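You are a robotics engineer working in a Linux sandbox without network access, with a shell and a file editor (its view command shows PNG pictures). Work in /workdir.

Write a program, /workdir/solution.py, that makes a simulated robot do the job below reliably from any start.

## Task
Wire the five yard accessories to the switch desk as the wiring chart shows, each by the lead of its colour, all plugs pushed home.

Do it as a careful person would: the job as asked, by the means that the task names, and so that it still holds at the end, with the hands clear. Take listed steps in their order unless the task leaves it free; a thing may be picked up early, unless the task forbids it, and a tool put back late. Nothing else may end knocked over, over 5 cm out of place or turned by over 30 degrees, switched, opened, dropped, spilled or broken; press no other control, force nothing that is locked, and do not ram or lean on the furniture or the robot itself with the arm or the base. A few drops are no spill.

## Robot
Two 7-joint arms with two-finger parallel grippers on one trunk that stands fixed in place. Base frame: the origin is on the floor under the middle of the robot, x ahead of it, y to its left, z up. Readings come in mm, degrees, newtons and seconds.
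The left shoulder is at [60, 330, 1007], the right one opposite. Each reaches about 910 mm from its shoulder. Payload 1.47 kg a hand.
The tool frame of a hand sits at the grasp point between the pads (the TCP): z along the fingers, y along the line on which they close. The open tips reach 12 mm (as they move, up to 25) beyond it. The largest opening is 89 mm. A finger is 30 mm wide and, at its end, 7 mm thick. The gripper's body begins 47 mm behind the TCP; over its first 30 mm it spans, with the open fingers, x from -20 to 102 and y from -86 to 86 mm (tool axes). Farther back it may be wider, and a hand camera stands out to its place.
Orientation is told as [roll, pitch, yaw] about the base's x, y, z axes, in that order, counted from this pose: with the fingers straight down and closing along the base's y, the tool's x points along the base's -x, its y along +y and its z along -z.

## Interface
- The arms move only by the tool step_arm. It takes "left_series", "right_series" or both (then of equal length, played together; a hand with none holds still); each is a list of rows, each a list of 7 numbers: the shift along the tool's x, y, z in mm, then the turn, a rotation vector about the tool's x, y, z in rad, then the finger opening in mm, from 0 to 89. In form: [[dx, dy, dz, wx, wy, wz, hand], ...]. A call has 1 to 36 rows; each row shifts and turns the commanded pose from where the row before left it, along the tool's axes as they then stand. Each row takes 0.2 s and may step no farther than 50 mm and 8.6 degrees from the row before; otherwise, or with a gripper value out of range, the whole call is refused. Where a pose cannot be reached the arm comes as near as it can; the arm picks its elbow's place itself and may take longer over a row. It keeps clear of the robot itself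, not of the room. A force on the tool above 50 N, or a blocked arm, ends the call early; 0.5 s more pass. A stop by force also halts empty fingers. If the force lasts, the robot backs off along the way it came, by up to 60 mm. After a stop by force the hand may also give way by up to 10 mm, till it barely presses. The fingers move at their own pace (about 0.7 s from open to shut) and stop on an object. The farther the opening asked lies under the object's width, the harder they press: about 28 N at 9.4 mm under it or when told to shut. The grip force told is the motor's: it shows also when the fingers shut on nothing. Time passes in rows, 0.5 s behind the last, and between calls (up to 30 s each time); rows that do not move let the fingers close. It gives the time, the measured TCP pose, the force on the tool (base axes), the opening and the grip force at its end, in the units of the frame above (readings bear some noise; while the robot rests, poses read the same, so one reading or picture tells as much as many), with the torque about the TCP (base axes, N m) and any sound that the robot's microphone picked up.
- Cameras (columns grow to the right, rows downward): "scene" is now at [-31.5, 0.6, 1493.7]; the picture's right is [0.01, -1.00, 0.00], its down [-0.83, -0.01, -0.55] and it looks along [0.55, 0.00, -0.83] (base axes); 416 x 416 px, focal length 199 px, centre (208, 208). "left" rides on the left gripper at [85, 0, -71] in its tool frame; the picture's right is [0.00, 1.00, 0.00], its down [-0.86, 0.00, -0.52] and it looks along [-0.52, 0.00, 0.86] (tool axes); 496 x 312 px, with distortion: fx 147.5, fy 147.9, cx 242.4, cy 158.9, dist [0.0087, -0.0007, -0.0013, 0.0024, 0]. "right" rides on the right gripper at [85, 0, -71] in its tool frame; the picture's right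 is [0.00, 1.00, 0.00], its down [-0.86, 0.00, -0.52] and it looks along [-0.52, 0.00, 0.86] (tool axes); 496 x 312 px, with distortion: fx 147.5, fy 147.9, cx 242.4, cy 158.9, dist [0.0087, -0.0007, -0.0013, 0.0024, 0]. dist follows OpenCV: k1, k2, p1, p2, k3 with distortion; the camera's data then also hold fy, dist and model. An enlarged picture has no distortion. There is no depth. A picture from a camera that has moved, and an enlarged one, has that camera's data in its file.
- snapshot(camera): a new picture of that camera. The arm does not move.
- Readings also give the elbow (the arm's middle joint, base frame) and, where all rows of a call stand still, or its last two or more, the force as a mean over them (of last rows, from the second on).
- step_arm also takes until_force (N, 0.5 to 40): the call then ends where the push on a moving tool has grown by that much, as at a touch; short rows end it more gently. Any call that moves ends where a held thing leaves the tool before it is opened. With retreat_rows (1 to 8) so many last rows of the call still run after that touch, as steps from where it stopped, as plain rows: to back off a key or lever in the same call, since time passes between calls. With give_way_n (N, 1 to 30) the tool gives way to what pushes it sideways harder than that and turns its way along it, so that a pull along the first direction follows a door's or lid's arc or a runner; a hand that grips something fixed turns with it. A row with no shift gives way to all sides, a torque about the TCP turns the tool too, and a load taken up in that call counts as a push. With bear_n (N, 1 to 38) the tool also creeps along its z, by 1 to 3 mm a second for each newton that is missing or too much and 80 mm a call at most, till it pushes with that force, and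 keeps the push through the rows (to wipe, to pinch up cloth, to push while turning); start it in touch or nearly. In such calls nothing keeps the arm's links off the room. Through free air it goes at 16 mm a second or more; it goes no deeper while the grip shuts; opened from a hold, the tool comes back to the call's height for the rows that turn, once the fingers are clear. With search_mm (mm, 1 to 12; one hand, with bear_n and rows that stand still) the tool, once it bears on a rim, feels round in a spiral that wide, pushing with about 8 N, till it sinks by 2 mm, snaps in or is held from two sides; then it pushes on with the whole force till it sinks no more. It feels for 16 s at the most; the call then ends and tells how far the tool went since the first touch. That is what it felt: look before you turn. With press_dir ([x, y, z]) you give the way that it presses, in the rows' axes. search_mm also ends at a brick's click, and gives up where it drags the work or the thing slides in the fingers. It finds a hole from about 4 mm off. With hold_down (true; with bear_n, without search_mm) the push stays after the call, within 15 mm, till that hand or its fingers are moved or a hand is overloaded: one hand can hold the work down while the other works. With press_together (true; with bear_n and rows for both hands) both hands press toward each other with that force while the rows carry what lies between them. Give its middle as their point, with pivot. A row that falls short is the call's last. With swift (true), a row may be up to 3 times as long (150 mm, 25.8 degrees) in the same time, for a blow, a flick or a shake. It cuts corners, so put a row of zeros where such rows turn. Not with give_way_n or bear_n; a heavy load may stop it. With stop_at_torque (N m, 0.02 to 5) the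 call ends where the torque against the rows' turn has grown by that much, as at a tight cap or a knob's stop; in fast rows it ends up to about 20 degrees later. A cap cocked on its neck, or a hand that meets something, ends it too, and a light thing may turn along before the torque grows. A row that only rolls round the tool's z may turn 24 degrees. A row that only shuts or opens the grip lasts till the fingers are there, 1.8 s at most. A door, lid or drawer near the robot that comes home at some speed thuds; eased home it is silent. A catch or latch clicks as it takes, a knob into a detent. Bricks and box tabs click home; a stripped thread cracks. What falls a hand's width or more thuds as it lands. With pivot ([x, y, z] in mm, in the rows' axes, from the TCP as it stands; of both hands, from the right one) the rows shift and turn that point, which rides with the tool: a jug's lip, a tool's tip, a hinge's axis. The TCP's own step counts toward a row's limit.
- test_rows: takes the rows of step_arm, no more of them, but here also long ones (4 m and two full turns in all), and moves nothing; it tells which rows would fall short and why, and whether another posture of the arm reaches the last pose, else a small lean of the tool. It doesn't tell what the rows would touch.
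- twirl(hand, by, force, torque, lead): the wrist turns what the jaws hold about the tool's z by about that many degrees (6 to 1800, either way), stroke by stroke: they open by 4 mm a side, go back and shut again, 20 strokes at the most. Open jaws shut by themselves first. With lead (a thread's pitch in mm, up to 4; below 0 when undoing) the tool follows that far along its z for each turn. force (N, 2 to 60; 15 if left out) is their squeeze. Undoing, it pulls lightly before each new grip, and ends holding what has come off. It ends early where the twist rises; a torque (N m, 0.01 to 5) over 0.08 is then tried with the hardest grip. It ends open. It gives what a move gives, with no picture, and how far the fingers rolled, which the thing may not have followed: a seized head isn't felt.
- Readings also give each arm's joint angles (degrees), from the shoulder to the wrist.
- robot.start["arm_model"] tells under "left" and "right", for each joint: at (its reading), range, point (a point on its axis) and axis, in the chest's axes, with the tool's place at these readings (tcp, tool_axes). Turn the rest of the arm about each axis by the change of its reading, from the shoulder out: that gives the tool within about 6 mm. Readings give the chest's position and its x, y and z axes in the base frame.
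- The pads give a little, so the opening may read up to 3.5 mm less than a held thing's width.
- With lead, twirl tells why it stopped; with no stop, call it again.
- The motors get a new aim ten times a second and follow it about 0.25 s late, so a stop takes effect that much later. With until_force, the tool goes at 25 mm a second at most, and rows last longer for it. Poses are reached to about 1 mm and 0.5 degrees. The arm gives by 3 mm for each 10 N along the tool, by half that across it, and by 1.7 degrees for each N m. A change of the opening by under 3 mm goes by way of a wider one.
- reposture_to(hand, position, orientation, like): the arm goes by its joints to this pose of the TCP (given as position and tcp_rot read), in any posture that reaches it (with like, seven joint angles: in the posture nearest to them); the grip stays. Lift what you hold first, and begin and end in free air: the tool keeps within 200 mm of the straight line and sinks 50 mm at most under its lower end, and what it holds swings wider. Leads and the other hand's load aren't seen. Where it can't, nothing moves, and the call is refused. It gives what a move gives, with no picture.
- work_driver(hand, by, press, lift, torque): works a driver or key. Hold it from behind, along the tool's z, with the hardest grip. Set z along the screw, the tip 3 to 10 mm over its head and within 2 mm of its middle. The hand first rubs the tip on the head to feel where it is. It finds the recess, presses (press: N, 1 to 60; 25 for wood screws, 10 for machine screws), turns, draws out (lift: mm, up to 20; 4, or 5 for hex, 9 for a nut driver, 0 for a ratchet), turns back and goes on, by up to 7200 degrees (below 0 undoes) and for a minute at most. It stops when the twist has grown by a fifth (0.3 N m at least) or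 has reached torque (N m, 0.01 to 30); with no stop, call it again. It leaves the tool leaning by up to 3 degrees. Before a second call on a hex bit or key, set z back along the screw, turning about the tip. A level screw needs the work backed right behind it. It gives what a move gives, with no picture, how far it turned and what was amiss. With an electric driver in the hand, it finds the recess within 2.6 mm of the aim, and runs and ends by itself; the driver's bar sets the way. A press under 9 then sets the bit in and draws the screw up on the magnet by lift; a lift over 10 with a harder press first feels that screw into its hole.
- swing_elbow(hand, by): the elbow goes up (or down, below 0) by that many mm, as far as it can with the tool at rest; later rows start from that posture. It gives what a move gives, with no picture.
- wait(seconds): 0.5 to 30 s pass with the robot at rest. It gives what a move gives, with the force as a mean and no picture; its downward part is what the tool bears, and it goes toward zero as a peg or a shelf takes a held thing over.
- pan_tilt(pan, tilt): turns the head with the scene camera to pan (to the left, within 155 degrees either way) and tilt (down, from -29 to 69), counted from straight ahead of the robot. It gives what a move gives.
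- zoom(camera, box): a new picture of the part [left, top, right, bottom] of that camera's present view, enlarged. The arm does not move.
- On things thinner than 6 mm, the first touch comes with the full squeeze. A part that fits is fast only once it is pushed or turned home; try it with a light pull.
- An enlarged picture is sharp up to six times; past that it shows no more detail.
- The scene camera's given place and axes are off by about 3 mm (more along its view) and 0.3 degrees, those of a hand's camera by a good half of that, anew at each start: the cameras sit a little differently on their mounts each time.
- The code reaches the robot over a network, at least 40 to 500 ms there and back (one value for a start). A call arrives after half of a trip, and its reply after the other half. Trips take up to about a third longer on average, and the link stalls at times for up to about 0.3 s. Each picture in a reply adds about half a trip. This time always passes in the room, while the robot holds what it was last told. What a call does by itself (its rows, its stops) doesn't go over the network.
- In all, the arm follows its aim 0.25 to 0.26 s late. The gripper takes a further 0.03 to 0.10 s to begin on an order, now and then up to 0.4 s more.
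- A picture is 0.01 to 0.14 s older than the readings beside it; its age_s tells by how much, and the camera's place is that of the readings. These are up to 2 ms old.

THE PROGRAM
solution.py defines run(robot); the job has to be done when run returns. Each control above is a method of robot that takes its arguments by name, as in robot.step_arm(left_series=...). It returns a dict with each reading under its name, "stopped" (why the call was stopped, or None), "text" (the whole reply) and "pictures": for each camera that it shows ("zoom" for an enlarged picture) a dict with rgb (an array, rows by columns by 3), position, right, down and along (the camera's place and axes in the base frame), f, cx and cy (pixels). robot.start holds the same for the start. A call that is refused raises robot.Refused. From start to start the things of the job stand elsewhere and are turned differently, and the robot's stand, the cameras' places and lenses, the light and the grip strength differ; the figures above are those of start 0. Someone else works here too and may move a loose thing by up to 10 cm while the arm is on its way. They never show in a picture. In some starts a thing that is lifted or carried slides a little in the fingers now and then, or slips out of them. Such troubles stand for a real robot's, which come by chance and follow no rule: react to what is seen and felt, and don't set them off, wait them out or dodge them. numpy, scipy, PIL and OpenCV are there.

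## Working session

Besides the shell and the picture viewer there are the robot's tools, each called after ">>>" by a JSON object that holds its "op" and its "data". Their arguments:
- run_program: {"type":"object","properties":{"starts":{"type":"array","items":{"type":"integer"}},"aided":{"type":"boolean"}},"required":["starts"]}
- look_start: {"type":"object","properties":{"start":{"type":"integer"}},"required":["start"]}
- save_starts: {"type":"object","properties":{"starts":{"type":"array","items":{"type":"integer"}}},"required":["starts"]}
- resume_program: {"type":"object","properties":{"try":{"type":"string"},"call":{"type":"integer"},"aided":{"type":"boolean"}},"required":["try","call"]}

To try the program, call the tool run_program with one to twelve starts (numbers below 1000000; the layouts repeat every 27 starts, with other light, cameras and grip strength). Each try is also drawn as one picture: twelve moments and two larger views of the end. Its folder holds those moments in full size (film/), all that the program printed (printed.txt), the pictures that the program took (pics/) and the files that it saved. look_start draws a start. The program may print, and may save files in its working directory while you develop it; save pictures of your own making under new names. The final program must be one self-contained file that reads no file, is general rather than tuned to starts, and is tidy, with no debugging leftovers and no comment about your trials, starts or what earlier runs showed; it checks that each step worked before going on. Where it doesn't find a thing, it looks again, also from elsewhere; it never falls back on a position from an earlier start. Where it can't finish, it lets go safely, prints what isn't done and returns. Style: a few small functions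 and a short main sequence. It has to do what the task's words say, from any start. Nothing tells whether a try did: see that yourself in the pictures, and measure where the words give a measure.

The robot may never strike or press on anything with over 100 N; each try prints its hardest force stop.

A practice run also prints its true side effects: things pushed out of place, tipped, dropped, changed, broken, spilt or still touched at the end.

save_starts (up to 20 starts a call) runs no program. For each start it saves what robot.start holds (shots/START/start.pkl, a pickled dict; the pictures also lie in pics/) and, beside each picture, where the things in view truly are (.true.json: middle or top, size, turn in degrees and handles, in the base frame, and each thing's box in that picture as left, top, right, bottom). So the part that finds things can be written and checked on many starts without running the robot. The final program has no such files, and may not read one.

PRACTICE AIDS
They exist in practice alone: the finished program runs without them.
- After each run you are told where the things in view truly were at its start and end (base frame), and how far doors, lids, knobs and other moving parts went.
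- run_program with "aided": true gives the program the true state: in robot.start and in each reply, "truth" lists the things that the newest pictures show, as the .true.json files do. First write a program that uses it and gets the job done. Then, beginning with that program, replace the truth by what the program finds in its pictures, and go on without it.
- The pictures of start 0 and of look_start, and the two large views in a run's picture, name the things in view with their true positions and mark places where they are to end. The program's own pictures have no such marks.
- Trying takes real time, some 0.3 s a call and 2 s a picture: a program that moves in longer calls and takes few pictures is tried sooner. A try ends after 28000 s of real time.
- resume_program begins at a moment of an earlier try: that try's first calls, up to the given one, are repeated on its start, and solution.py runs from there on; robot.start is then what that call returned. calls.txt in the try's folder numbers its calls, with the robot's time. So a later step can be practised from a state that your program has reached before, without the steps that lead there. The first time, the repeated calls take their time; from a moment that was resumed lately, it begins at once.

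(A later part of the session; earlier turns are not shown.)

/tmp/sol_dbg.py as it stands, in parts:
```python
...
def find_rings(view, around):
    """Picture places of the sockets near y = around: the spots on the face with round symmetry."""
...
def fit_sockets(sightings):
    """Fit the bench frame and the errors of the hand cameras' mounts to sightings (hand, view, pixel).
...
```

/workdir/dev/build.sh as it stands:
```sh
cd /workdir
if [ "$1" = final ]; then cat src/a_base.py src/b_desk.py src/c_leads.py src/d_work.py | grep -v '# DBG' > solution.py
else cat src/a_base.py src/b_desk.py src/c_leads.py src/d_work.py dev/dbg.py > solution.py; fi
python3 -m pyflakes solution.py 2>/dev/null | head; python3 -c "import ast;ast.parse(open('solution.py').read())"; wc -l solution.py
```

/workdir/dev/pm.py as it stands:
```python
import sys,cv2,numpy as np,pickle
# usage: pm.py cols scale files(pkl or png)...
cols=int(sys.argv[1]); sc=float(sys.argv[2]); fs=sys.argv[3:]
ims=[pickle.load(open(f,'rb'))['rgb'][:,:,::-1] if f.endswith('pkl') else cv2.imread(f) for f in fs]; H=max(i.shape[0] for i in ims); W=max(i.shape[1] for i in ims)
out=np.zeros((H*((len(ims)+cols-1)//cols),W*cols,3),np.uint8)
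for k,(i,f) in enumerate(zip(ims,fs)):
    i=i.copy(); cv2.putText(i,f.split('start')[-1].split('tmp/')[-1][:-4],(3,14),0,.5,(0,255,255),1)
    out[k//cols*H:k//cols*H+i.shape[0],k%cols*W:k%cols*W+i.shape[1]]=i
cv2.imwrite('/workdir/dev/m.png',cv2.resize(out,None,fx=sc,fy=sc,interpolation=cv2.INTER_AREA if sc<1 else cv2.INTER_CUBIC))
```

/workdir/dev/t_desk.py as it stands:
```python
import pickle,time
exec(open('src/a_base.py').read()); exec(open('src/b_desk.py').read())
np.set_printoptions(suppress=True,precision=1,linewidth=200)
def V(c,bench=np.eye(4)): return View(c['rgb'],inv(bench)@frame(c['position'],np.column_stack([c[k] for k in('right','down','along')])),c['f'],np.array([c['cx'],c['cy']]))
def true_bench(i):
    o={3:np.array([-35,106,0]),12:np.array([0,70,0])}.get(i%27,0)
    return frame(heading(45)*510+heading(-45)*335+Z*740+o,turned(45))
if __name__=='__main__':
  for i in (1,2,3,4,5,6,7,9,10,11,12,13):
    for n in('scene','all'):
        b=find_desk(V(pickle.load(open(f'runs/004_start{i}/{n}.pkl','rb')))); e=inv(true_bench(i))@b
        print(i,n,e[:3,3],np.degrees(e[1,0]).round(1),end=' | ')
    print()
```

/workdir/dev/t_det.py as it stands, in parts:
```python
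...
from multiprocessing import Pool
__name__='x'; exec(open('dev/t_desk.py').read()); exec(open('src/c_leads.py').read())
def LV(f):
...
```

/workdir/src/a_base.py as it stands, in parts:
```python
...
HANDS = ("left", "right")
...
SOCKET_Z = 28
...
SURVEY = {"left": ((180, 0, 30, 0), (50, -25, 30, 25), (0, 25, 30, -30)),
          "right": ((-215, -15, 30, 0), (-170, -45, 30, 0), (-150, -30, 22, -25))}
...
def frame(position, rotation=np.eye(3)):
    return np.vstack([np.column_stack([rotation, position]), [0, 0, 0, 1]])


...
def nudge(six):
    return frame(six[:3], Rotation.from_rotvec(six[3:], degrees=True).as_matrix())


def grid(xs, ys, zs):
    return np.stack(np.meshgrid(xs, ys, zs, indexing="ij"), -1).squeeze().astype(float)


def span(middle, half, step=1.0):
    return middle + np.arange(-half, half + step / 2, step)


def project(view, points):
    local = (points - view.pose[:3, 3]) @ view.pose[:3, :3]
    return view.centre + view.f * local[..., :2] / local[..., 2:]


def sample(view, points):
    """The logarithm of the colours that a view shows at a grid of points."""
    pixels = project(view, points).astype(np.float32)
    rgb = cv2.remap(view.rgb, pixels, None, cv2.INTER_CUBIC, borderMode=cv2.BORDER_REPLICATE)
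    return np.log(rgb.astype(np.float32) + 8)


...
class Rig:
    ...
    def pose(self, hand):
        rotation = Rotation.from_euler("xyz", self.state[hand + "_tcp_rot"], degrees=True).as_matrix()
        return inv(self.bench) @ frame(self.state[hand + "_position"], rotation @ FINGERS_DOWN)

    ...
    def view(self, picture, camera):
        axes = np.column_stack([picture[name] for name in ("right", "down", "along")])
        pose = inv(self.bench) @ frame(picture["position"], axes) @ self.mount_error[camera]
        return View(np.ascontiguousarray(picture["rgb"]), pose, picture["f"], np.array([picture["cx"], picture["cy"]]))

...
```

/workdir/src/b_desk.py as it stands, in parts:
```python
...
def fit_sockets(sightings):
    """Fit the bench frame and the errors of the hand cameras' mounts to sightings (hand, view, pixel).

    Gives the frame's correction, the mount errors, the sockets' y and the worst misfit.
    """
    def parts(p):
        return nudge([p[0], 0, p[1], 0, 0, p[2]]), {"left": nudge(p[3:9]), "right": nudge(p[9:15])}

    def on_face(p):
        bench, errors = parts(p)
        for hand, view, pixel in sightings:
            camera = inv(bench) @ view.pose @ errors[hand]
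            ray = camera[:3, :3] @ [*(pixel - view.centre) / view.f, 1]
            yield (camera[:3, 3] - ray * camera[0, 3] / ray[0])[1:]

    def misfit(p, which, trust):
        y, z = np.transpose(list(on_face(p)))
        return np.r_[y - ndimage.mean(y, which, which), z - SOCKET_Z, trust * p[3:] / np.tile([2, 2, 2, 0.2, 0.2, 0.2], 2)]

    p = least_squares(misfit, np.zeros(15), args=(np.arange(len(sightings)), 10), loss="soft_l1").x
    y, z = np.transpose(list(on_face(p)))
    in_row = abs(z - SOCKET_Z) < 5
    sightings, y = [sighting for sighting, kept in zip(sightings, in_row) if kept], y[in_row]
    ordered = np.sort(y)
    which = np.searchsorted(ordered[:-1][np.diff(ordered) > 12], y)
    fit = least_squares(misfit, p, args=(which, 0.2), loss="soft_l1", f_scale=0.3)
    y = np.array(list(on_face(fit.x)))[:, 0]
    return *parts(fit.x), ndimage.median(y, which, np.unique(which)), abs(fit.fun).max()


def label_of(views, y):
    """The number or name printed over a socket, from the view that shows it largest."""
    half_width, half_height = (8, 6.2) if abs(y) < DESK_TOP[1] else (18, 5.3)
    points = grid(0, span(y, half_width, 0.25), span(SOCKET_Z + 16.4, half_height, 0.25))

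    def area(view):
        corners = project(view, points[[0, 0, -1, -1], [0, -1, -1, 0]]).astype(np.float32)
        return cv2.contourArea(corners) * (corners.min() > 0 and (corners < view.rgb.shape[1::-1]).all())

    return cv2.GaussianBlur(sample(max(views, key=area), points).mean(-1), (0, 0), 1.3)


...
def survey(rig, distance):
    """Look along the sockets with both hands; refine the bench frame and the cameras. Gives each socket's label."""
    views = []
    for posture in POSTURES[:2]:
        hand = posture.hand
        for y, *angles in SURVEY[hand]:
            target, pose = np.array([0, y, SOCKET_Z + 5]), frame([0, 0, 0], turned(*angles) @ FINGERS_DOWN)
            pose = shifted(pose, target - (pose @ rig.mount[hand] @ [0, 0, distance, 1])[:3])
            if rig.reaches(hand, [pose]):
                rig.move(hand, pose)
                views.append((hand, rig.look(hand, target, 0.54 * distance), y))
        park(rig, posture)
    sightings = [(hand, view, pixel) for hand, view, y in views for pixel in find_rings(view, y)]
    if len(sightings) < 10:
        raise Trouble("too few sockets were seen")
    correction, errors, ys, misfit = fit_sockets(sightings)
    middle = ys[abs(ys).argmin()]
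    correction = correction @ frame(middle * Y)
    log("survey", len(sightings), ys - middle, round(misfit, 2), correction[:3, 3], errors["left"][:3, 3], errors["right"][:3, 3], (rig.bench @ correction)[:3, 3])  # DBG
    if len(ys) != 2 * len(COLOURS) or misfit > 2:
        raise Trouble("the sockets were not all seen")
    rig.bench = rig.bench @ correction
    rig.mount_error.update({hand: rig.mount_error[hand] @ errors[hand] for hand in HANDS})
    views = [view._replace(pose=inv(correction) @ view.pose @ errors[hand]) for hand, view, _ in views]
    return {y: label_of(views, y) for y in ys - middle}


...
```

```bash
cd /workdir && cat runs/025_start34/pics/011_zoom.json | tr -d ' \n' | head -c 600; cat > dev/t_sv.py <<'P'
import glob,sys,os,json
__name__='x'; exec(open('dev/t_desk.py').read())
from PIL import Image
np.set_printoptions(precision=1)
def load(j,bench):
    c=json.load(open(j)); c['rgb']=np.array(Image.open(j[:-4]+'png').convert('RGB')); return V(c,bench),c
def survey_views(d,err=np.eye(4)):
    i=int(d.split('start')[1]); b=true_bench(i)@err; o=[]
    for j in sorted(glob.glob(d+'/pics/*zoom.json')):
        v,c=load(j,b)
        if v.rgb.shape[0]==v.rgb.shape[1]: break
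        y=(v.pose[:3,3]-v.pose[:3,2]*v.pose[0,3]/v.pose[0,2])[1]
        o.append(v)
    return o
AIM=[(h,s[0]) for h in HANDS for s in SURVEY[h]]
if 1:
  for d in [a for a in sys.argv[1:] if a!='-v']:
    vs=survey_views(d)
    if len(vs)<6: print(d,len(vs)); continue
    S=[(h,v,q) for (h,y),v in zip(AIM,vs) for q in find_rings(v,y)]
    b,e,ys,w=fit_sockets(S); m=ys[abs(ys).argmin()]
    print(d[5:],len(S),w.round(2),(b@frame(m*Y))[:3,3],ys-m,e['left'][:3,3],e['right'][:3,3])
    if '-v' in sys.argv:
        for h,v,q in S:
            c=inv(b)@v.pose@e[h]; r=c[:3,:3]@[*(q-v.centre)/v.f,1]; c0=v.pose; r0=c0[:3,:3]@[*(q-v.centre)/v.f,1]
            print('   ',[x is v for x in vs].index(True),q,(c[:3,3]-r*c[0,3]/r[0])[1:],(c0[:3,3]-r0*c0[0,3]/r0[0])[1:])
P
python3 dev/t_sv.py runs/025_start34 -v; python3 dev/t_sv.py runs/02[025]_*
```

```text
{"position":[344.4,132.7,869.4],"right":[-0.6903,0.7236,0.0054],"down":[0.353,0.3302,0.8754],"along":[0.6316,0.6061,-0.4834],"f":457.9,"cx":253.3,"cy":148.9,"age_s":0.102}025_start34 21 1.17 [-0.3  0.9  1.2] [-270.6 -210.3 -150.   -74.   -37.1    0.    37.1   74.   152.4  210.4] [0.1 1.2 4.7] [ 2.7  1.6 -1.6]
    0 [184.2 137.9] [153.2  29.2] [151.5  28. ]
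    0 [321.4 135.1] [211.3  28.9] [211.5  27.7]
    1 [ 90.9 244.2] [-36.3  28. ] [-39.   26.7]
    1 [151.5 202.5] [ 0.8 27.9] [-0.8 26.7]
    1 [216.9 157.6] [37.9 27.9] [37.5 26.7]
    1 [287.4 108.5] [75.  27.7] [75.7 26.5]
    2 [114.3  36.9] [-73.1  27.9] [-76.5  28. ]
    2 [186.8  92.4] [-36.1  27.9] [-38.5  28. ]
    2 [255.9 145.3] [ 0.9 27.9] [-0.5 28. ]
    2 [321.8 195.8] [38.  27.9] [37.5 28. ]
    2 [384.4 243.8] [74.8 27.9] [75.3 28. ]
    3 [135.4 161. ] [-269.8   28.9] [-272.2   27.5]
    3 [253.9 143.3] [-209.4   28.7] [-212.    27.3]
    3 [390.4 122.8] [-149.2   28.5] [-151.8   27. ]
    4 [129.8 206.3] [-269.6   27.8] [-273.5   25.3]
    4 [191.4 173.4] [-209.3   27.8] [-213.    25.3]
    4 [277.6 127.2] [-148.9   27.9] [-152.3   25.3]
    4 [451.1  34.2] [-73.  28.] [-75.5  25.3]
    5 [163.3 149.5] [-209.5   28. ] [-215.    26.2]
    5 [250.2 145.7] [-149.2   28. ] [-154.    26.3]
    5 [418.1 137.9] [-73.4  27.8] [-77.2  26. ]
020_start28 23 0.35 [-0.9 -0.  -0.1] [-271.8 -212.  -152.3  -76.2  -38.     0.    37.9   76.2  151.9  211.9] [-1.   2.  -1.7] [-3.4  1.   0.2]
020_start29 22 0.7 [-1.3 -0.6  0.1] [-271.8 -212.2 -152.3  -76.1  -38.     0.    38.    76.   152.1  212.1] [-1.4  0.5 -7. ] [-1.8 -2.9  2.3]
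020_start30 21 0.29 [-1.6 -0.2  0.5] [-272.8 -212.5 -152.1  -75.1  -37.6    0.    37.5   75.1  152.2  211.5] [1.2 0.3 0.4] [-1.   1.  -1.5]
020_start31 21 0.35 [-1.6  0.1  0.1] [-273.3 -213.  -152.8  -76.1  -38.1    0.    38.1   76.   152.   211.9] [-0.2  0.4 -3. ] [-1.1 -0.9 -2.4]
022_start30 21 0.5 [-2.2  0.1  1.3] [-273.1 -212.2 -151.6  -74.4  -37.4    0.    37.3   74.6  152.3  211.1] [1.3 0.8 0.9] [-0.3  1.  -2.8]
022_start32 22 0.46 [-1.1  0.7  0. ] [-273.1 -212.6 -152.3  -75.8  -37.9    0.    37.8   75.5  152.2  211.7] [-2.2  1.2 -0.3] [-0.1 -2.2  0.7]
022_start33 23 0.31 [-0.4 -0.8 -0.2] [-271.4 -211.6 -152.   -76.1  -38.1    0.    38.    76.   151.9  212. ] [-1.2 -0.1 -0.4] [-1.5 -0.3  1.1]
025_start34 21 1.17 [-0.3  0.9  1.2] [-270.6 -210.3 -150.   -74.   -37.1    0.    37.1   74.   152.4  210.4] [0.1 1.2 4.7] [ 2.7  1.6 -1.6]
025_start35 21 0.18 [-1.1  0.9  0.4] [-272.6 -212.4 -152.2  -76.   -38.     0.    37.9   75.9  151.9  211.8] [-0.6 -1.4  0.3] [-1.8  0.1  0.9]
025_start36 21 0.54 [-1.5  0.8  0.6] [-272.4 -272.9 -212.7 -152.3  -75.9  -38.     0.    37.9   75.8  151.6  211.7] [-0.9  1.7 -0.5] [-0.7 -2.6  0.2]
025_start37 21 0.53 [-2.1  0.5  0. ] [-272.6 -212.5 -152.3  -76.2  -38.     0.    38.    75.9  151.9  211.5] [-1.   1.2 -0.8] [ 0.8 -1.5 -3.5]
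```

```bash
cd /workdir && python3 - <<'P'
p='src/b_desk.py'; s=open(p).read()
a=s.index("    p = least_squares(misfit, np.zeros(15)"); b=s.index("def label_of")
s=s[:a]+'''    fit = least_squares(misfit, np.zeros(15), args=(np.arange(len(sightings)), 10), loss="soft_l1")
    sightings = [sighting for sighting, (_, z) in zip(sightings, on_face(fit.x)) if abs(z - SOCKET_Z) < 5]
    for _ in range(2):
        y = np.array(list(on_face(fit.x)))[:, 0]
        which = np.searchsorted(np.sort(y)[:-1][np.diff(np.sort(y)) > 12], y)
        fit = least_squares(misfit, fit.x, args=(which, TRUST), loss="soft_l1", f_scale=FS)
    y = np.array(list(on_face(fit.x)))[:, 0]
    return *parts(fit.x), ndimage.median(y, which, np.unique(which)), abs(fit.fun).max()


'''+s[b:]
open(p,'w').write(s)
P
cat > dev/t_sv2.py <<'P'
import sys; A=sys.argv[1:]; sys.argv=sys.argv[:1]
exec(open('dev/t_sv.py').read())
T=np.array([-272,-212,-152,-76,-38,0,38,76,152,212.])
data=[]
for d in A:
    for off in ((0,0,0,0,0,0),(11,-12,0,0,0,1),(-11,12,0,0,0,-1)):
        err=nudge(np.array(off,float)); vs=survey_views(d,err)
        if len(vs)>=6: data.append((d,err,[(h,v,q) for (h,y),v in zip(AIM,vs) for q in find_rings(v,y)]))
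np.set_printoptions(precision=2)
for TRUST,FS in ((0.2,0.3),(0.35,0.3),(0.5,0.5),(0.5,1),(0.8,1),(1.2,1)):
    E=[];bad=[];W=[]
    for d,err,S in data:
        b,e,ys,w=fit_sockets(S)
        if len(ys)!=10: bad.append(d[5:]); continue
        E.append((err@b@np.array([0*ys,ys,0*ys+28,0*ys+1]))[:3].T-np.array([0*T,T,0*T+28]).T); W.append(w)
    E=np.array(E); print(TRUST,FS,len(E),bad,'mean',E.mean((0,1)),'sd',E.std((0,1)),'max',abs(E).max((0,1)),'misfit',max(W).round(2))
P
python3 dev/t_sv2.py runs/019* runs/02[025]_*
```

```text
0.2 0.3 35 ['025_start37'] mean [-1.2   0.05  0.23] sd [0.66 0.84 0.56] max [2.65 3.27 1.52] misfit 1.17
0.35 0.3 35 ['025_start37'] mean [-1.18  0.04  0.16] sd [0.62 0.73 0.42] max [2.52 2.42 1.22] misfit 1.18
0.5 0.5 35 ['025_start37'] mean [-1.17  0.05  0.15] sd [0.58 0.69 0.39] max [2.46 2.32 1.07] misfit 1.58
0.5 1 35 ['025_start37'] mean [-1.16  0.05  0.18] sd [0.58 0.69 0.39] max [2.51 2.33 1.09] misfit 1.51
0.8 1 35 ['025_start37'] mean [-1.1   0.07  0.13] sd [0.54 0.66 0.4 ] max [2.31 2.14 1.18] misfit 2.02
1.2 1 35 ['025_start37'] mean [-1.01  0.11  0.08] sd [0.55 0.66 0.44] max [2.13 1.95 1.44] misfit 2.19
```

```bash
cd /workdir && sed -i 's/args=(which, TRUST), loss="soft_l1", f_scale=FS)/args=(which, 0.6), loss="soft_l1")/; s/or misfit > 2:/or misfit > 3:/' src/b_desk.py && cat > /tmp/t.py <<'P'
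import sys; sys.argv=sys.argv[:1]
exec(open('dev/t_sv.py').read())
for off in ((0,0,0,0,0,0),(11,-12,0,0,0,1),(-11,12,0,0,0,-1)):
    err=nudge(np.array(off,float)); vs=survey_views('runs/025_start37',err)
    S=[(h,v,q) for (h,y),v in zip(AIM,vs) for q in find_rings(v,y)]
    b,e,ys,w=fit_sockets(S); print([sum(s[1] is v for s in S) for v in vs],ys,w)
P
python3 /tmp/t.py; python3 dev/pm.py 3 0.85 $(ls runs/025_start37/pics/*zoom.png | head -6)
```

```text
[3, 4, 5, 2, 4, 3] [-271.8 -212.  -151.9  -76.2  -37.5    0.5   38.5   76.4  152.4  212.1] 0.7370266570779082
[3, 4, 5, 2, 3, 2] [-259.4 -199.8 -139.8  -63.9  -25.3   12.6   50.7   88.6  164.5  224.5] 0.6736847649835832
[3, 4, 5, 0, 1, 3] [-280.6 -221.8  -87.5  -49.2  -11.2   26.7   64.7  140.7  200.4] 0.5309106904490903
```

View /workdir/dev/m.png

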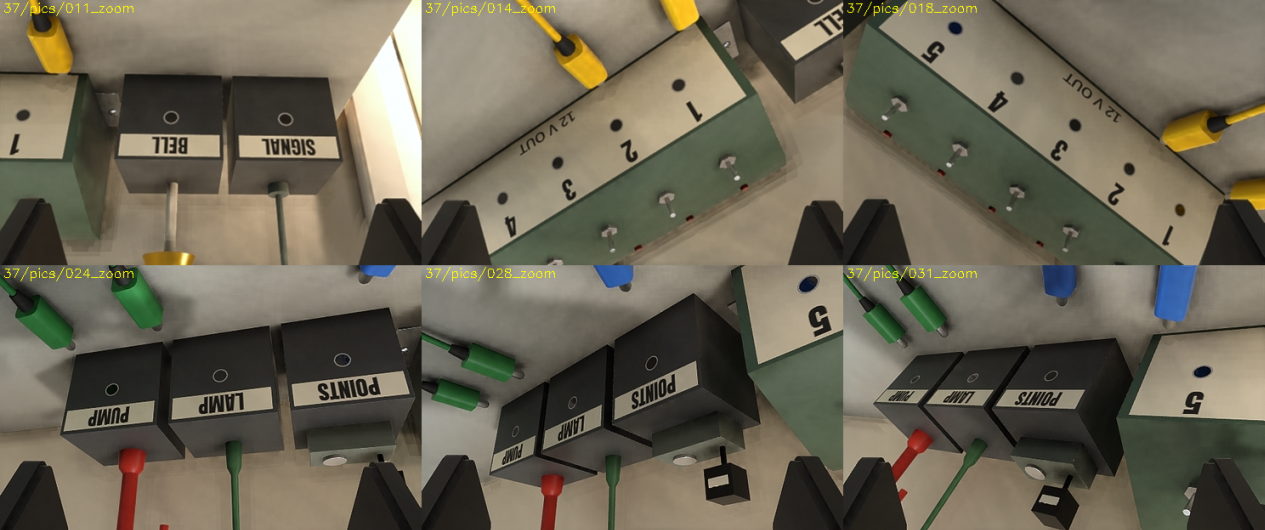

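```bash
cd /workdir && cat > dev/t_ring2.py <<'P'
import sys; A=sys.argv[1:]; sys.argv=sys.argv[:1]
exec(open('dev/t_sv.py').read())
T=np.array([-272,-212,-152,-76,-38,0,38,76,152,212.])
def rings(view, around, blur, floor, w):
    points = grid(0, span(around, 130, 0.25), span(SOCKET_Z, 22, 0.25))
    grey = np.exp(sample(view, points).mean(-1))
    if blur: grey=cv2.GaussianBlur(grey,(0,0),blur)
    radius = norm(grid(span(0, 6, 0.25), span(0, 6, 0.25), 0), axis=-1)
    bands = [np.clip(1 - abs(radius - middle) / 0.4, 0, 1) for middle in np.arange(2, w, 0.4)]
    disc = sum(bands)
    mean, square = (cv2.filter2D(image, -1, disc / disc.sum()) for image in (grey, grey ** 2))
    round_part = sum((cv2.filter2D(grey, -1, band / band.sum()) - mean) ** 2 * band.sum() for band in bands)
    score = round_part / disc.sum() / (square - mean ** 2 + (floor * mean) ** 2)
    m=(score == ndimage.maximum_filter(score, 61)) & (score > 0.2)
    return [(pixel,s) for pixel,s in zip(project(view, points[m]),score[m]) if min(*pixel, *(view.rgb.shape[1::-1] - pixel)) > 15]
data=[]
for d in A:
    v0=survey_views(d)
    if len(v0)<6: continue
    for off in ((0,0,0,0,0,0),(11,-12,0,0,0,1),(-11,12,0,0,0,-1)):
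        data+=[(d,k,y,v,t) for k,((h,y),v,t) in enumerate(zip(AIM,survey_views(d,nudge(np.array(off,float))),v0))]
np.set_printoptions(precision=2)
for par in ((0,0.04,5.7),(1.5,0.04,5.7),(1.5,0.02,5.7),(2.2,0.02,5.7),(0,0.02,5.7)):
    tr=[];fa=[];far=[]
    for d,k,y,v,t in data:
        for q,s in rings(v,y,*par):
            r=t.pose[:3,:3]@[*(q-t.centre)/t.f,1]; p=t.pose[:3,3]-r*t.pose[0,3]/r[0]
            (tr if abs(p[1]-T).min()<6 and abs(p[2]-28)<4.5 else fa if abs(p[2]-28)<7 else far).append(s)
    print(par,len(tr),np.percentile(tr,[0,1,3,10,50]),'false in row',np.sort(fa)[-4:],'off row',np.sort(far)[-6:])
P
python3 dev/t_ring2.py runs/019* runs/02[025]_*
```

```text
(0, 0.04, 5.7) 791 [0.21 0.52 0.66 0.73 0.91] false in row [0.65 0.67 0.76 0.77] off row [0.69 0.69 0.7  0.81 0.87 0.89]
(1.5, 0.04, 5.7) 793 [0.23 0.46 0.7  0.81 0.92] false in row [0.65 0.68 0.82 0.85] off row [0.74 0.76 0.78 0.87 0.9  0.92]
(1.5, 0.02, 5.7) 799 [0.21 0.26 0.67 0.82 0.93] false in row [0.69 0.73 0.85 0.88] off row [0.78 0.78 0.79 0.89 0.92 0.94]
(2.2, 0.02, 5.7) 799 [0.21 0.27 0.63 0.84 0.94] false in row [0.66 0.72 0.88 0.9 ] off row [0.81 0.83 0.83 0.91 0.93 0.94]
(0, 0.02, 5.7) 796 [0.21 0.4  0.65 0.74 0.92] false in row [0.68 0.71 0.77 0.79] off row [0.7  0.71 0.72 0.83 0.88 0.91]
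```

```bash
cd /workdir && cat >> dev/t_ring2.py <<'P'
for d,k,y,v,t in data:
    for q,s in rings(v,y,1.5,0.04,5.7):
        r=t.pose[:3,:3]@[*(q-t.centre)/t.f,1]; p=t.pose[:3,3]-r*t.pose[0,3]/r[0]
        if s>0.7 and not(abs(p[1]-T).min()<6 and abs(p[2]-28)<4.5): print(d,k,q,p,s.round(2))
P
sed -i 's/^for par in .*/for par in ():/' dev/t_ring2.py; python3 dev/t_ring2.py runs/019* runs/02[025]_*
```

```text
runs/020_start28 5 [109.91 151.04] [   0.   -273.49   23.26] 0.82
runs/020_start28 5 [109.72 151.21] [   0.   -273.54   23.4 ] 0.85
runs/020_start28 5 [437.24 163.81] [  0.   -74.21  38.45] 0.87
runs/020_start30 4 [439.59  69.71] [  0.   -75.33  40.3 ] 0.92
runs/020_start31 4 [329.49  37.22] [   0.   -117.76    6.  ] 0.71
runs/022_start30 4 [448.24  63.1 ] [  0.   -74.84  40.25] 0.9
runs/022_start32 4 [284.38  49.94] [  -0.   -141.47  -10.  ] 0.78
runs/025_start34 4 [462.81  71.7 ] [  0.   -75.24  40.85] 0.76
runs/025_start34 5 [273.73  91.53] [   0.   -159.74  -12.76] 0.73
runs/025_start35 1 [117.15 265.97] [  0.   -37.73  44.73] 0.7
runs/025_start35 1 [184.32 222.91] [-0.    0.63 45.03] 0.7
runs/025_start37 1 [ 18.94 241.16] [  0. -80.   6.] 0.73
runs/025_start37 4 [464.33  54.76] [  0.   -78.53  40.47] 0.74
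```

```bash
cd /workdir && sed -i 's/    grey = np.exp(sample(view, points).mean(-1))/    grey = cv2.GaussianBlur(np.exp(sample(view, points).mean(-1)), (0, 0), 1.5)/' src/b_desk.py && python3 dev/t_sv.py runs/02[025]_* && bash dev/build.sh
```

```text
020_start28 23 0.82 [-0.8  0.1 -0.1] [-271.7 -212.  -152.3  -76.   -37.9    0.    37.8   76.   151.9  211.9] [-0.8  2.1 -1.3] [-2.7  1.4 -0.1]
020_start29 22 1.72 [-1.1 -0.4  0.4] [-272.  -212.1 -152.   -75.6  -37.8    0.    37.8   75.7  152.1  211.8] [-1.2  0.7 -5.7] [-1.5 -2.4  1.1]
020_start30 21 0.46 [-1.6 -0.3  0.3] [-272.5 -212.4 -152.1  -75.3  -37.7    0.    37.6   75.3  152.2  211.7] [ 1.5 -0.1 -0. ] [-0.7  0.8 -0.6]
020_start31 23 0.73 [-1.4  0.1 -0.1] [-273.1 -212.9 -152.9  -76.2  -38.1    0.    38.    75.9  152.   211.9] [-0.1  0.2 -2.4] [-0.6 -0.7 -1.5]
022_start30 21 0.51 [-2.1 -0.1  0.8] [-272.7 -212.2 -151.9  -74.9  -37.7    0.    37.5   75.1  152.3  211.5] [ 1.7  0.2 -0.1] [-0.5  1.  -1.2]
022_start32 22 0.63 [-1.   0.9  0.1] [-273.3 -212.8 -152.3  -75.6  -37.7    0.    37.7   75.4  152.1  211.6] [-2.1  1.4  0.1] [ 0.  -1.4 -0.2]
022_start33 23 0.38 [-0.5 -0.7 -0.1] [-271.5 -211.6 -151.9  -75.9  -38.1    0.    37.9   75.8  151.9  211.9] [-0.7 -0.2 -0.1] [-1.3 -0.2  0.3]
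025_start34 21 0.96 [-0.4  0.5  0.4] [-270.2 -210.7 -151.   -75.4  -37.7    0.    37.8   75.4  152.3  211.6] [0.8 0.6 1.1] [1.6 1.1 0.4]
025_start35 22 0.45 [-1.2  1.   0.5] [-272.6 -212.4 -152.1  -75.9  -38.     0.    37.9   75.9  151.9  211.8] [-0.4 -1.3  0.4] [-1.5  0.1  0.5]
025_start36 22 0.79 [-1.5  0.9  0.7] [-272.9 -212.6 -152.2  -75.8  -38.     0.    37.9   75.8  151.7  211.7] [-0.5  1.8 -0.4] [-0.1 -2.6  0.2]
025_start37 23 0.82 [-1.9  0.6 -0.2] [-272.5 -212.6 -152.8  -76.6  -38.     0.    38.    75.9  151.9  211.6] [-0.7  1.1 -0.5] [ 0.9 -1.  -2.7]
1012 solution.py
```

>>> {"op": "run_program", "data": {"starts": [36,38,39,40], "aided": true}}

```text
start 36: the program ran to its end; ended at 637 s after 351 calls; force stops 0; side effects: none; picture: runs/026_start36/film.png
truly, at the start (base frame, mm): red lead middle [564.0, -97.0, 743.0]; red plug middle [615.0, 4.0, 746.0], turned 140.0 degrees; red plug middle [655.0, -29.0, 746.0], turned 140.0 degrees; yellow lead middle [417.0, 85.0, 743.0]; yellow plug middle [504.0, 158.0, 746.0], turned 122.0 degrees; yellow plug middle [528.0, 113.0, 746.0], turned 117.0 degrees; green lead middle [532.0, -195.0, 742.0]; green plug middle [587.0, -95.0, 747.0], turned 138.0 degrees; green plug middle [625.0, -131.0, 746.0], turned 137.0 degrees; blue lead middle [483.0, -40.0, 743.0]; blue plug middle [545.0, 55.0, 746.0], turned 134.0 degrees; blue plug middle [581.0, 18.0, 746.0], turned 134.0 degrees; white lead middle [370.0, 105.0, 743.0]; white plug middle [386.0, 217.0, 746.0], turned 158.0 degrees; white plug middle [435.0, 200.0, 746.0], turned 156.0 degrees; door lever middle [361.0, 519.0, 1021.0], turned to -0.0 degrees (shut 0.0, open 40.0)
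truly, at the end (base frame, mm): red lead middle [550.0, 19.0, 754.0]; red plug middle [535.0, 168.0, 768.0], turned 135.0 degrees; red plug middle [696.0, 7.0, 768.0], turned 135.0 degrees; yellow lead middle [428.0, 130.0, 752.0]; yellow plug middle [439.0, 265.0, 768.0], turned 135.0 degrees; yellow plug middle [562.0, 142.0, 768.0], turned 135.0 degrees; green lead middle [594.0, -30.0, 754.0]; green plug middle [588.0, 115.0, 768.0], turned 135.0 degrees; green plug middle [738.0, -35.0, 768.0], turned 135.0 degrees; blue lead middle [476.0, 84.0, 753.0]; blue plug middle [481.0, 222.0, 768.0], turned 135.0 degrees; blue plug middle [615.0, 88.0, 768.0], turned 135.0 degrees; white lead middle [638.0, -77.0, 755.0]; white plug middle [781.0, -78.0, 768.0], turned -44.0 degrees; white plug middle [642.0, 61.0, 767.0], turned -45.0 degrees; door lever middle [361.0, 519.0, 1021.0], turned to -0.0 degrees (shut 0.0, open 40.0)
truly, parts that move: door lever turns from 0 (shut) to 40 (open) degrees: -0 at the start, -0 to -0 on the way, -0 at the end
All five leads are wired and pushed home.

start 38: the program ran to its end; ended at 590 s after 355 calls; force stops 0; side effects: none; picture: runs/026_start38/film.png
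truly, at the start (base frame, mm): red lead middle [517.0, -142.0, 743.0]; red plug middle [582.0, -49.0, 746.0], turned 132.0 degrees; red plug middle [616.0, -88.0, 747.0], turned 132.0 degrees; yellow lead middle [414.0, 33.0, 743.0]; yellow plug middle [450.0, 142.0, 746.0], turned 149.0 degrees; yellow plug middle [494.0, 114.0, 746.0], turned 149.0 degrees; green lead middle [628.0, -96.0, 743.0]; green plug middle [686.0, 2.0, 746.0], turned 136.0 degrees; green plug middle [724.0, -34.0, 746.0], turned 136.0 degrees; blue lead middle [493.0, -54.0, 743.0]; blue plug middle [519.0, 57.0, 746.0], turned 154.0 degrees; blue plug middle [566.0, 34.0, 746.0], turned 154.0 degrees; white lead middle [388.0, 127.0, 743.0]; white plug middle [437.0, 224.0, 746.0], turned 149.0 degrees; white plug middle [482.0, 197.0, 746.0], turned 149.0 degrees; door lever middle [361.0, 519.0, 1021.0], turned to -0.0 degrees (shut 0.0, open 40.0)
truly, at the end (base frame, mm): red lead middle [549.0, 21.0, 753.0]; red plug middle [535.0, 168.0, 768.0], turned 135.0 degrees; red plug middle [696.0, 7.0, 768.0], turned 135.0 degrees; yellow lead middle [428.0, 130.0, 752.0]; yellow plug middle [439.0, 265.0, 768.0], turned 135.0 degrees; yellow plug middle [562.0, 142.0, 768.0], turned 135.0 degrees; green lead middle [636.0, -96.0, 747.0]; green plug middle [686.0, 2.0, 746.0], turned 136.0 degrees; green plug middle [738.0, -35.0, 768.0], turned 135.0 degrees; blue lead middle [477.0, 83.0, 753.0]; blue plug middle [481.0, 222.0, 768.0], turned 135.0 degrees; blue plug middle [615.0, 88.0, 768.0], turned 135.0 degrees; white lead middle [636.0, -73.0, 755.0]; white plug middle [642.0, 61.0, 768.0], turned 135.0 degrees; white plug middle [781.0, -78.0, 768.0], turned 136.0 degrees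; door lever middle [361.0, 519.0, 1021.0], turned to -0.0 degrees (shut 0.0, open 40.0)
truly, parts that move: door lever turns from 0 (shut) to 40 (open) degrees: -0 at the start, -0 to -0 on the way, -0 at the end
Trying again: the green plug is no longer where it was seen.
Trying again: the green plug is no longer where it was seen.
Trying again: the green plug is no longer where it was seen.
Trying again: the green plug is no longer where it was seen.
Trying again: the green plug is no longer where it was seen.
Not wired: green.

start 39: the program ran to its end; ended at 560 s after 357 calls; force stops 0; side effects: none; picture: runs/026_start39/film.png
truly, at the start (base frame, mm): red lead middle [603.0, -56.0, 743.0]; red plug middle [643.0, 53.0, 746.0], turned 148.0 degrees; red plug middle [683.0, 20.0, 746.0], turned 145.0 degrees; yellow lead middle [410.0, 185.0, 743.0]; yellow plug middle [492.0, 264.0, 746.0], turned 120.0 degrees; yellow plug middle [518.0, 219.0, 746.0], turned 124.0 degrees; green lead middle [643.0, -111.0, 743.0]; green plug middle [736.0, -45.0, 746.0], turned 114.0 degrees; green plug middle [756.0, -92.0, 746.0], turned 112.0 degrees; blue lead middle [473.0, 99.0, 743.0]; blue plug middle [541.0, 191.0, 746.0], turned 130.0 degrees; blue plug middle [574.0, 151.0, 746.0], turned 130.0 degrees; white lead middle [375.0, 177.0, 744.0]; white plug middle [387.0, 287.0, 746.0], turned 153.0 degrees; white plug middle [439.0, 275.0, 747.0], turned 159.0 degrees; door lever middle [361.0, 589.0, 1021.0], turned to -0.0 degrees (shut 0.0, open 40.0)
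truly, at the end (base frame, mm): red lead middle [553.0, 109.0, 754.0]; red plug middle [535.0, 239.0, 768.0], turned 135.0 degrees; red plug middle [696.0, 78.0, 768.0], turned 135.0 degrees; yellow lead middle [426.0, 202.0, 752.0]; yellow plug middle [439.0, 335.0, 768.0], turned 135.0 degrees; yellow plug middle [562.0, 212.0, 768.0], turned 135.0 degrees; green lead middle [597.0, 49.0, 754.0]; green plug middle [589.0, 185.0, 768.0], turned 135.0 degrees; green plug middle [738.0, 35.0, 768.0], turned 135.0 degrees; blue lead middle [477.0, 155.0, 752.0]; blue plug middle [481.0, 293.0, 768.0], turned 135.0 degrees; blue plug middle [615.0, 159.0, 768.0], turned 135.0 degrees; white lead middle [641.0, -9.0, 753.0]; white plug middle [642.0, 131.0, 767.0], turned 135.0 degrees; white plug middle [781.0, -7.0, 768.0], turned 136.0 degrees; door lever middle [361.0, 589.0, 1021.0], turned to -0.0 degrees (shut 0.0, open 40.0)
truly, parts that move: door lever turns from 0 (shut) to 40 (open) degrees: -0 at the start, -0 to -0 on the way, -0 at the end
All five leads are wired and pushed home.

start 40: the program ran to its end; ended at 715 s after 355 calls; force stops 0; side effects: none; picture: runs/026_start40/film.png
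truly, at the start (base frame, mm): red lead middle [602.0, -95.0, 743.0]; red plug middle [647.0, 10.0, 746.0], turned 144.0 degrees; red plug middle [688.0, -22.0, 746.0], turned 144.0 degrees; yellow lead middle [402.0, 11.0, 743.0]; yellow plug middle [459.0, 110.0, 746.0], turned 137.0 degrees; yellow plug middle [497.0, 74.0, 746.0], turned 137.0 degrees; green lead middle [593.0, -176.0, 743.0]; green plug middle [686.0, -110.0, 747.0], turned 111.0 degrees; green plug middle [706.0, -158.0, 746.0], turned 112.0 degrees; blue lead middle [486.0, 20.0, 743.0]; blue plug middle [555.0, 116.0, 746.0], turned 118.0 degrees; blue plug middle [579.0, 70.0, 746.0], turned 118.0 degrees; white lead middle [329.0, 116.0, 743.0]; white plug middle [392.0, 211.0, 746.0], turned 133.0 degrees; white plug middle [428.0, 173.0, 746.0], turned 133.0 degrees; door lever middle [361.0, 519.0, 1021.0], turned to -0.0 degrees (shut 0.0, open 40.0)
truly, at the end (base frame, mm): red lead middle [548.0, 20.0, 755.0]; red plug middle [535.0, 168.0, 768.0], turned 135.0 degrees; red plug middle [696.0, 7.0, 768.0], turned 135.0 degrees; yellow lead middle [427.0, 131.0, 752.0]; yellow plug middle [439.0, 265.0, 768.0], turned 135.0 degrees; yellow plug middle [562.0, 142.0, 768.0], turned 135.0 degrees; green lead middle [594.0, -29.0, 753.0]; green plug middle [588.0, 115.0, 768.0], turned 135.0 degrees; green plug middle [738.0, -35.0, 768.0], turned 135.0 degrees; blue lead middle [486.0, 77.0, 753.0]; blue plug middle [481.0, 222.0, 768.0], turned 135.0 degrees; blue plug middle [615.0, 88.0, 768.0], turned 135.0 degrees; white lead middle [641.0, -79.0, 753.0]; white plug middle [642.0, 61.0, 768.0], turned 135.0 degrees; white plug middle [781.0, -78.0, 768.0], turned 136.0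 degrees; door lever middle [361.0, 519.0, 1021.0], turned to -0.0 degrees (shut 0.0, open 40.0)
truly, parts that move: door lever turns from 0 (shut) to 40 (open) degrees: -0 at the start, -0 to -0 on the way, -0 at the end
All five leads are wired and pushed home.
```

```bash
cd /workdir && bash dev/brief.sh 026; grep -n "^scan" runs/026_start38/log.txt | cut -c1-260 | tail -14
```

```text
== runs/026_start36
survey 22 n=10 fit 0.83 [596.  123.1 740.4]
aside 11 [-185.    99.1    0. ] [-156.   -0.    0.] to -125 -330.0 45 15 |bend 0.64 [-8.  6.  0.] |pinch [-193.4  105.3   26.9] 2.4
scan02 c4.7 yellow(-48,39,-30)->38 L t8
scan04 c4.7 yellow(-30,88,-20)->211 L t8
scan06 c4.7 blue(-79,-15,0)->152 L t8
scan08 c3.0 blue(-77,-64,-40)->-38 L t8
scan10 c3.0 red(-62,-154,0)->-152 L t8
scan12 c3.0 red(-64,-101,-10)->76 L t8
scan14 c16.0 green(-155,-204,0)->-213 R t20
scan16 c15.9 green(-137,-76,20)->0 L t8
scan18 c2.9 white(-233,-366,50)->-76 R+ t8 |OUT 1.0 [-12.5 -75.8  28. ] |push -24.2 False |push -24.1 False
scan20 c0.0 white(-125,-356,-80)->-273 R t20 r-15
inspect 3. 2. 2. 2. 3. 2. 3. 2. 3. 0.
RESULT t 637 seated 10 bad []
== runs/026_start38
survey 23 n=10 fit 0.64 [596.6 123.2 740.5]
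aside 0 [-222.7  136.4    0. ] [-57.  -0.   0.] to -125 -330.0 45 15 |bend 0.76 [1. 1. 0.] |pinch [-220.2  139.1   24.8] 2.5
scan02 c16.0 yellow(-82,66,10)->38 L t8
scan04 c15.8 yellow(-93,116,10)->210 L t8
scan06 c15.8 blue(-89,-40,20)->-38 L t8
scan08 c15.8 blue(-104,11,10)->151 L t8
scan10 c15.8 red(-138,-160,0)->-152 L t8
scan12 c15.7 red(-134,-109,0)->76 L t8
scan14 c15.7 green(-26,-198,0)->-212 R+ t8
scan16 c15.5 green(-27,-146,0)->0 L t8 |sight14 0.42 |TROUBLE the green plug is no longer where it was seen
scan18 c16.5 white(-140,-328,30)->-75 R+ t8
scan20 c16.5 white(-106,-344,-60)->-273 R t20 r-15
scan22 c24.0 green(-26,-147,0)->0 L t8 |sight19 0.43 |TROUBLE the green plug is no longer where it was seen
scan24 c32.0 green(-27,-146,0)->0 L t8 |sight20 0.42 |TROUBLE the green plug is no longer where it was seen
scan26 c40.0 green(-27,-146,0)->0 L t8 |sight21 0.39 |TROUBLE the green plug is no longer where it was seen
scan28 c48.0 green(-27,-146,0)->0 L t8 |sight22 0.46 |TROUBLE the green plug is no longer where it was seen
inspect 3. 2. 3. 3. 3. 3. 1. 1. 3.
RESULT t 590 seated 9 bad [('green', 0, ('green', array([ -22.9, -148.9,    5.5]), np.float64(0.8757672042468414), 90))]
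== runs/026_start39
survey 23 n=10 fit 0.56 [597.  193.9 740.2]
aside 0 [-239.   100.5    0. ] [-43.5  -0.    0. ] to -125 -373.1 45 15 |bend 0.47 [5. 7. 0.] |pinch [-232.   109.1   25.1] 2.7
scan02 c12.8 yellow(-31,121,-10)->212 L t8
scan04 c11.9 blue(-53,-18,-10)->-38 L t8
scan06 c11.2 blue(-48,33,-10)->152 L t8
scan08 c10.8 yellow(-42,70,-10)->38 L t8
scan10 c7.8 red(-74,-134,10)->76 L t8
scan12 c5.5 red(-25,-194,-30)->-153 L t8
scan14 c5.5 green(-82,-251,-80)->0 R t8
scan16 c3.0 green(-122,-251,-70)->-212 L t20
scan18 c3.0 white(-157,-373,20)->-77 R+ t8
scan20 c0.0 white(-115,-376,-70)->-272 R t20 r-15
inspect 2. 2. 2. 3. 2. 2. 3. 2. 2. 0.
RESULT t 560 seated 10 bad []
== runs/026_start40
survey 23 n=10 fit 0.41 [597.  122.6 739.7]
aside 0 [-278.   189.3    0. ] [-81.5  -0.    0. ] to -125 -330.0 45 15 |bend 0.51 [ 5. -4.  0.] |pinch [-270.1  186.6   25.5] 3.0
scan02 c10.5 yellow(-110,92,0)->212 L t8
scan04 c9.4 blue(-54,-22,-20)->-38 L t8
scan06 c8.7 blue(-37,27,-20)->152 L t8
scan08 c8.2 yellow(-103,50,-40)->38 L t8
scan10 c5.2 red(-42,-163,10)->-152 R+ t8
scan12 c5.1 red(-47,-112,0)->76 L t8
scan14 c6.4 green(-127,-271,-50)->-212 R+ t8
scan16 c9.5 green(-107,-163,-70)->0 R t8
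scan18 c2.8 white(-130,-358,0)->-76 R+ t8
scan20 c0.0 white(-96,-348,-60)->-272 R t20 r-15
inspect 1. 2. 2. 2. 3. 1. 2. 1. 2. 1.
RESULT t 714 seated 10 bad []
6:scan02 t=88 r(-134,-109,0|1.2) r(-138,-160,0|1.2) y(-94,116,10|1.3) y(-82,66,10|1.4) g(-27,-146,0|0.8) g(-26,-198,0|0.8) b(-105,9,20|1.3) b(-89,-40,20|1.2) w(-140,-328,30|1.4) w(-111,-361,60|1.1)
15:scan04 t=126 r(-134,-109,0|1.2) r(-138,-160,0|1.2) y(-93,116,10|1.3) g(-27,-146,0|0.8) g(-26,-198,0|0.8) b(-105,9,20|1.3) b(-89,-40,20|1.3) w(-140,-328,30|1.4) w(-111,-361,60|1.1)
24:scan06 t=167 r(-134,-108,0|1.2) r(-138,-160,0|1.2) g(-27,-146,0|0.8) g(-26,-198,0|0.8) b(-105,9,20|1.3) b(-89,-40,20|1.2) w(-141,-328,30|1.4) w(-111,-361,60|1.1)
33:scan08 t=207 r(-134,-109,0|1.2) r(-137,-160,0|1.2) g(-27,-146,0|0.8) g(-26,-198,0|0.8) b(-104,11,10|1.3) w(-140,-328,30|1.4) w(-111,-361,60|1.1)
42:scan10 t=248 r(-134,-109,0|1.3) r(-138,-160,0|1.2) g(-27,-146,0|0.8) g(-26,-198,0|0.8) w(-141,-328,30|1.4) w(-111,-361,60|1.1)
51:scan12 t=291 r(-134,-109,0|1.3) g(-27,-146,0|0.7) g(-26,-198,0|0.8) w(-141,-328,30|1.4) w(-111,-361,60|1.1)
60:scan14 t=331 g(-26,-147,0|0.7) g(-26,-198,0|0.8) w(-140,-328,30|1.4) w(-111,-361,60|1.1)
69:scan16 t=368 g(-27,-146,0|0.7) w(-140,-328,30|1.4) w(-111,-361,60|1.1)
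74:scan18 t=386 g(-26,-147,0|0.7) w(-140,-328,30|1.4) w(-111,-361,60|1.1)
83:scan20 t=423 g(-27,-146,0|0.7) w(-106,-344,-60|1.3)
92:scan22 t=475 g(-26,-147,0|0.7)
97:scan24 t=493 g(-27,-146,0|0.7)
102:scan26 t=509 g(-27,-146,0|0.7)
107:scan28 t=526 g(-27,-146,0|0.8)
```

```bash
cd /workdir && python3 dev/pm.py 2 1.3 runs/026_start38/sight14.pkl runs/026_start38/sight19.pkl runs/026_start38/scan14.pkl runs/026_start38/scan17.pkl
```

```text
(no output)
```

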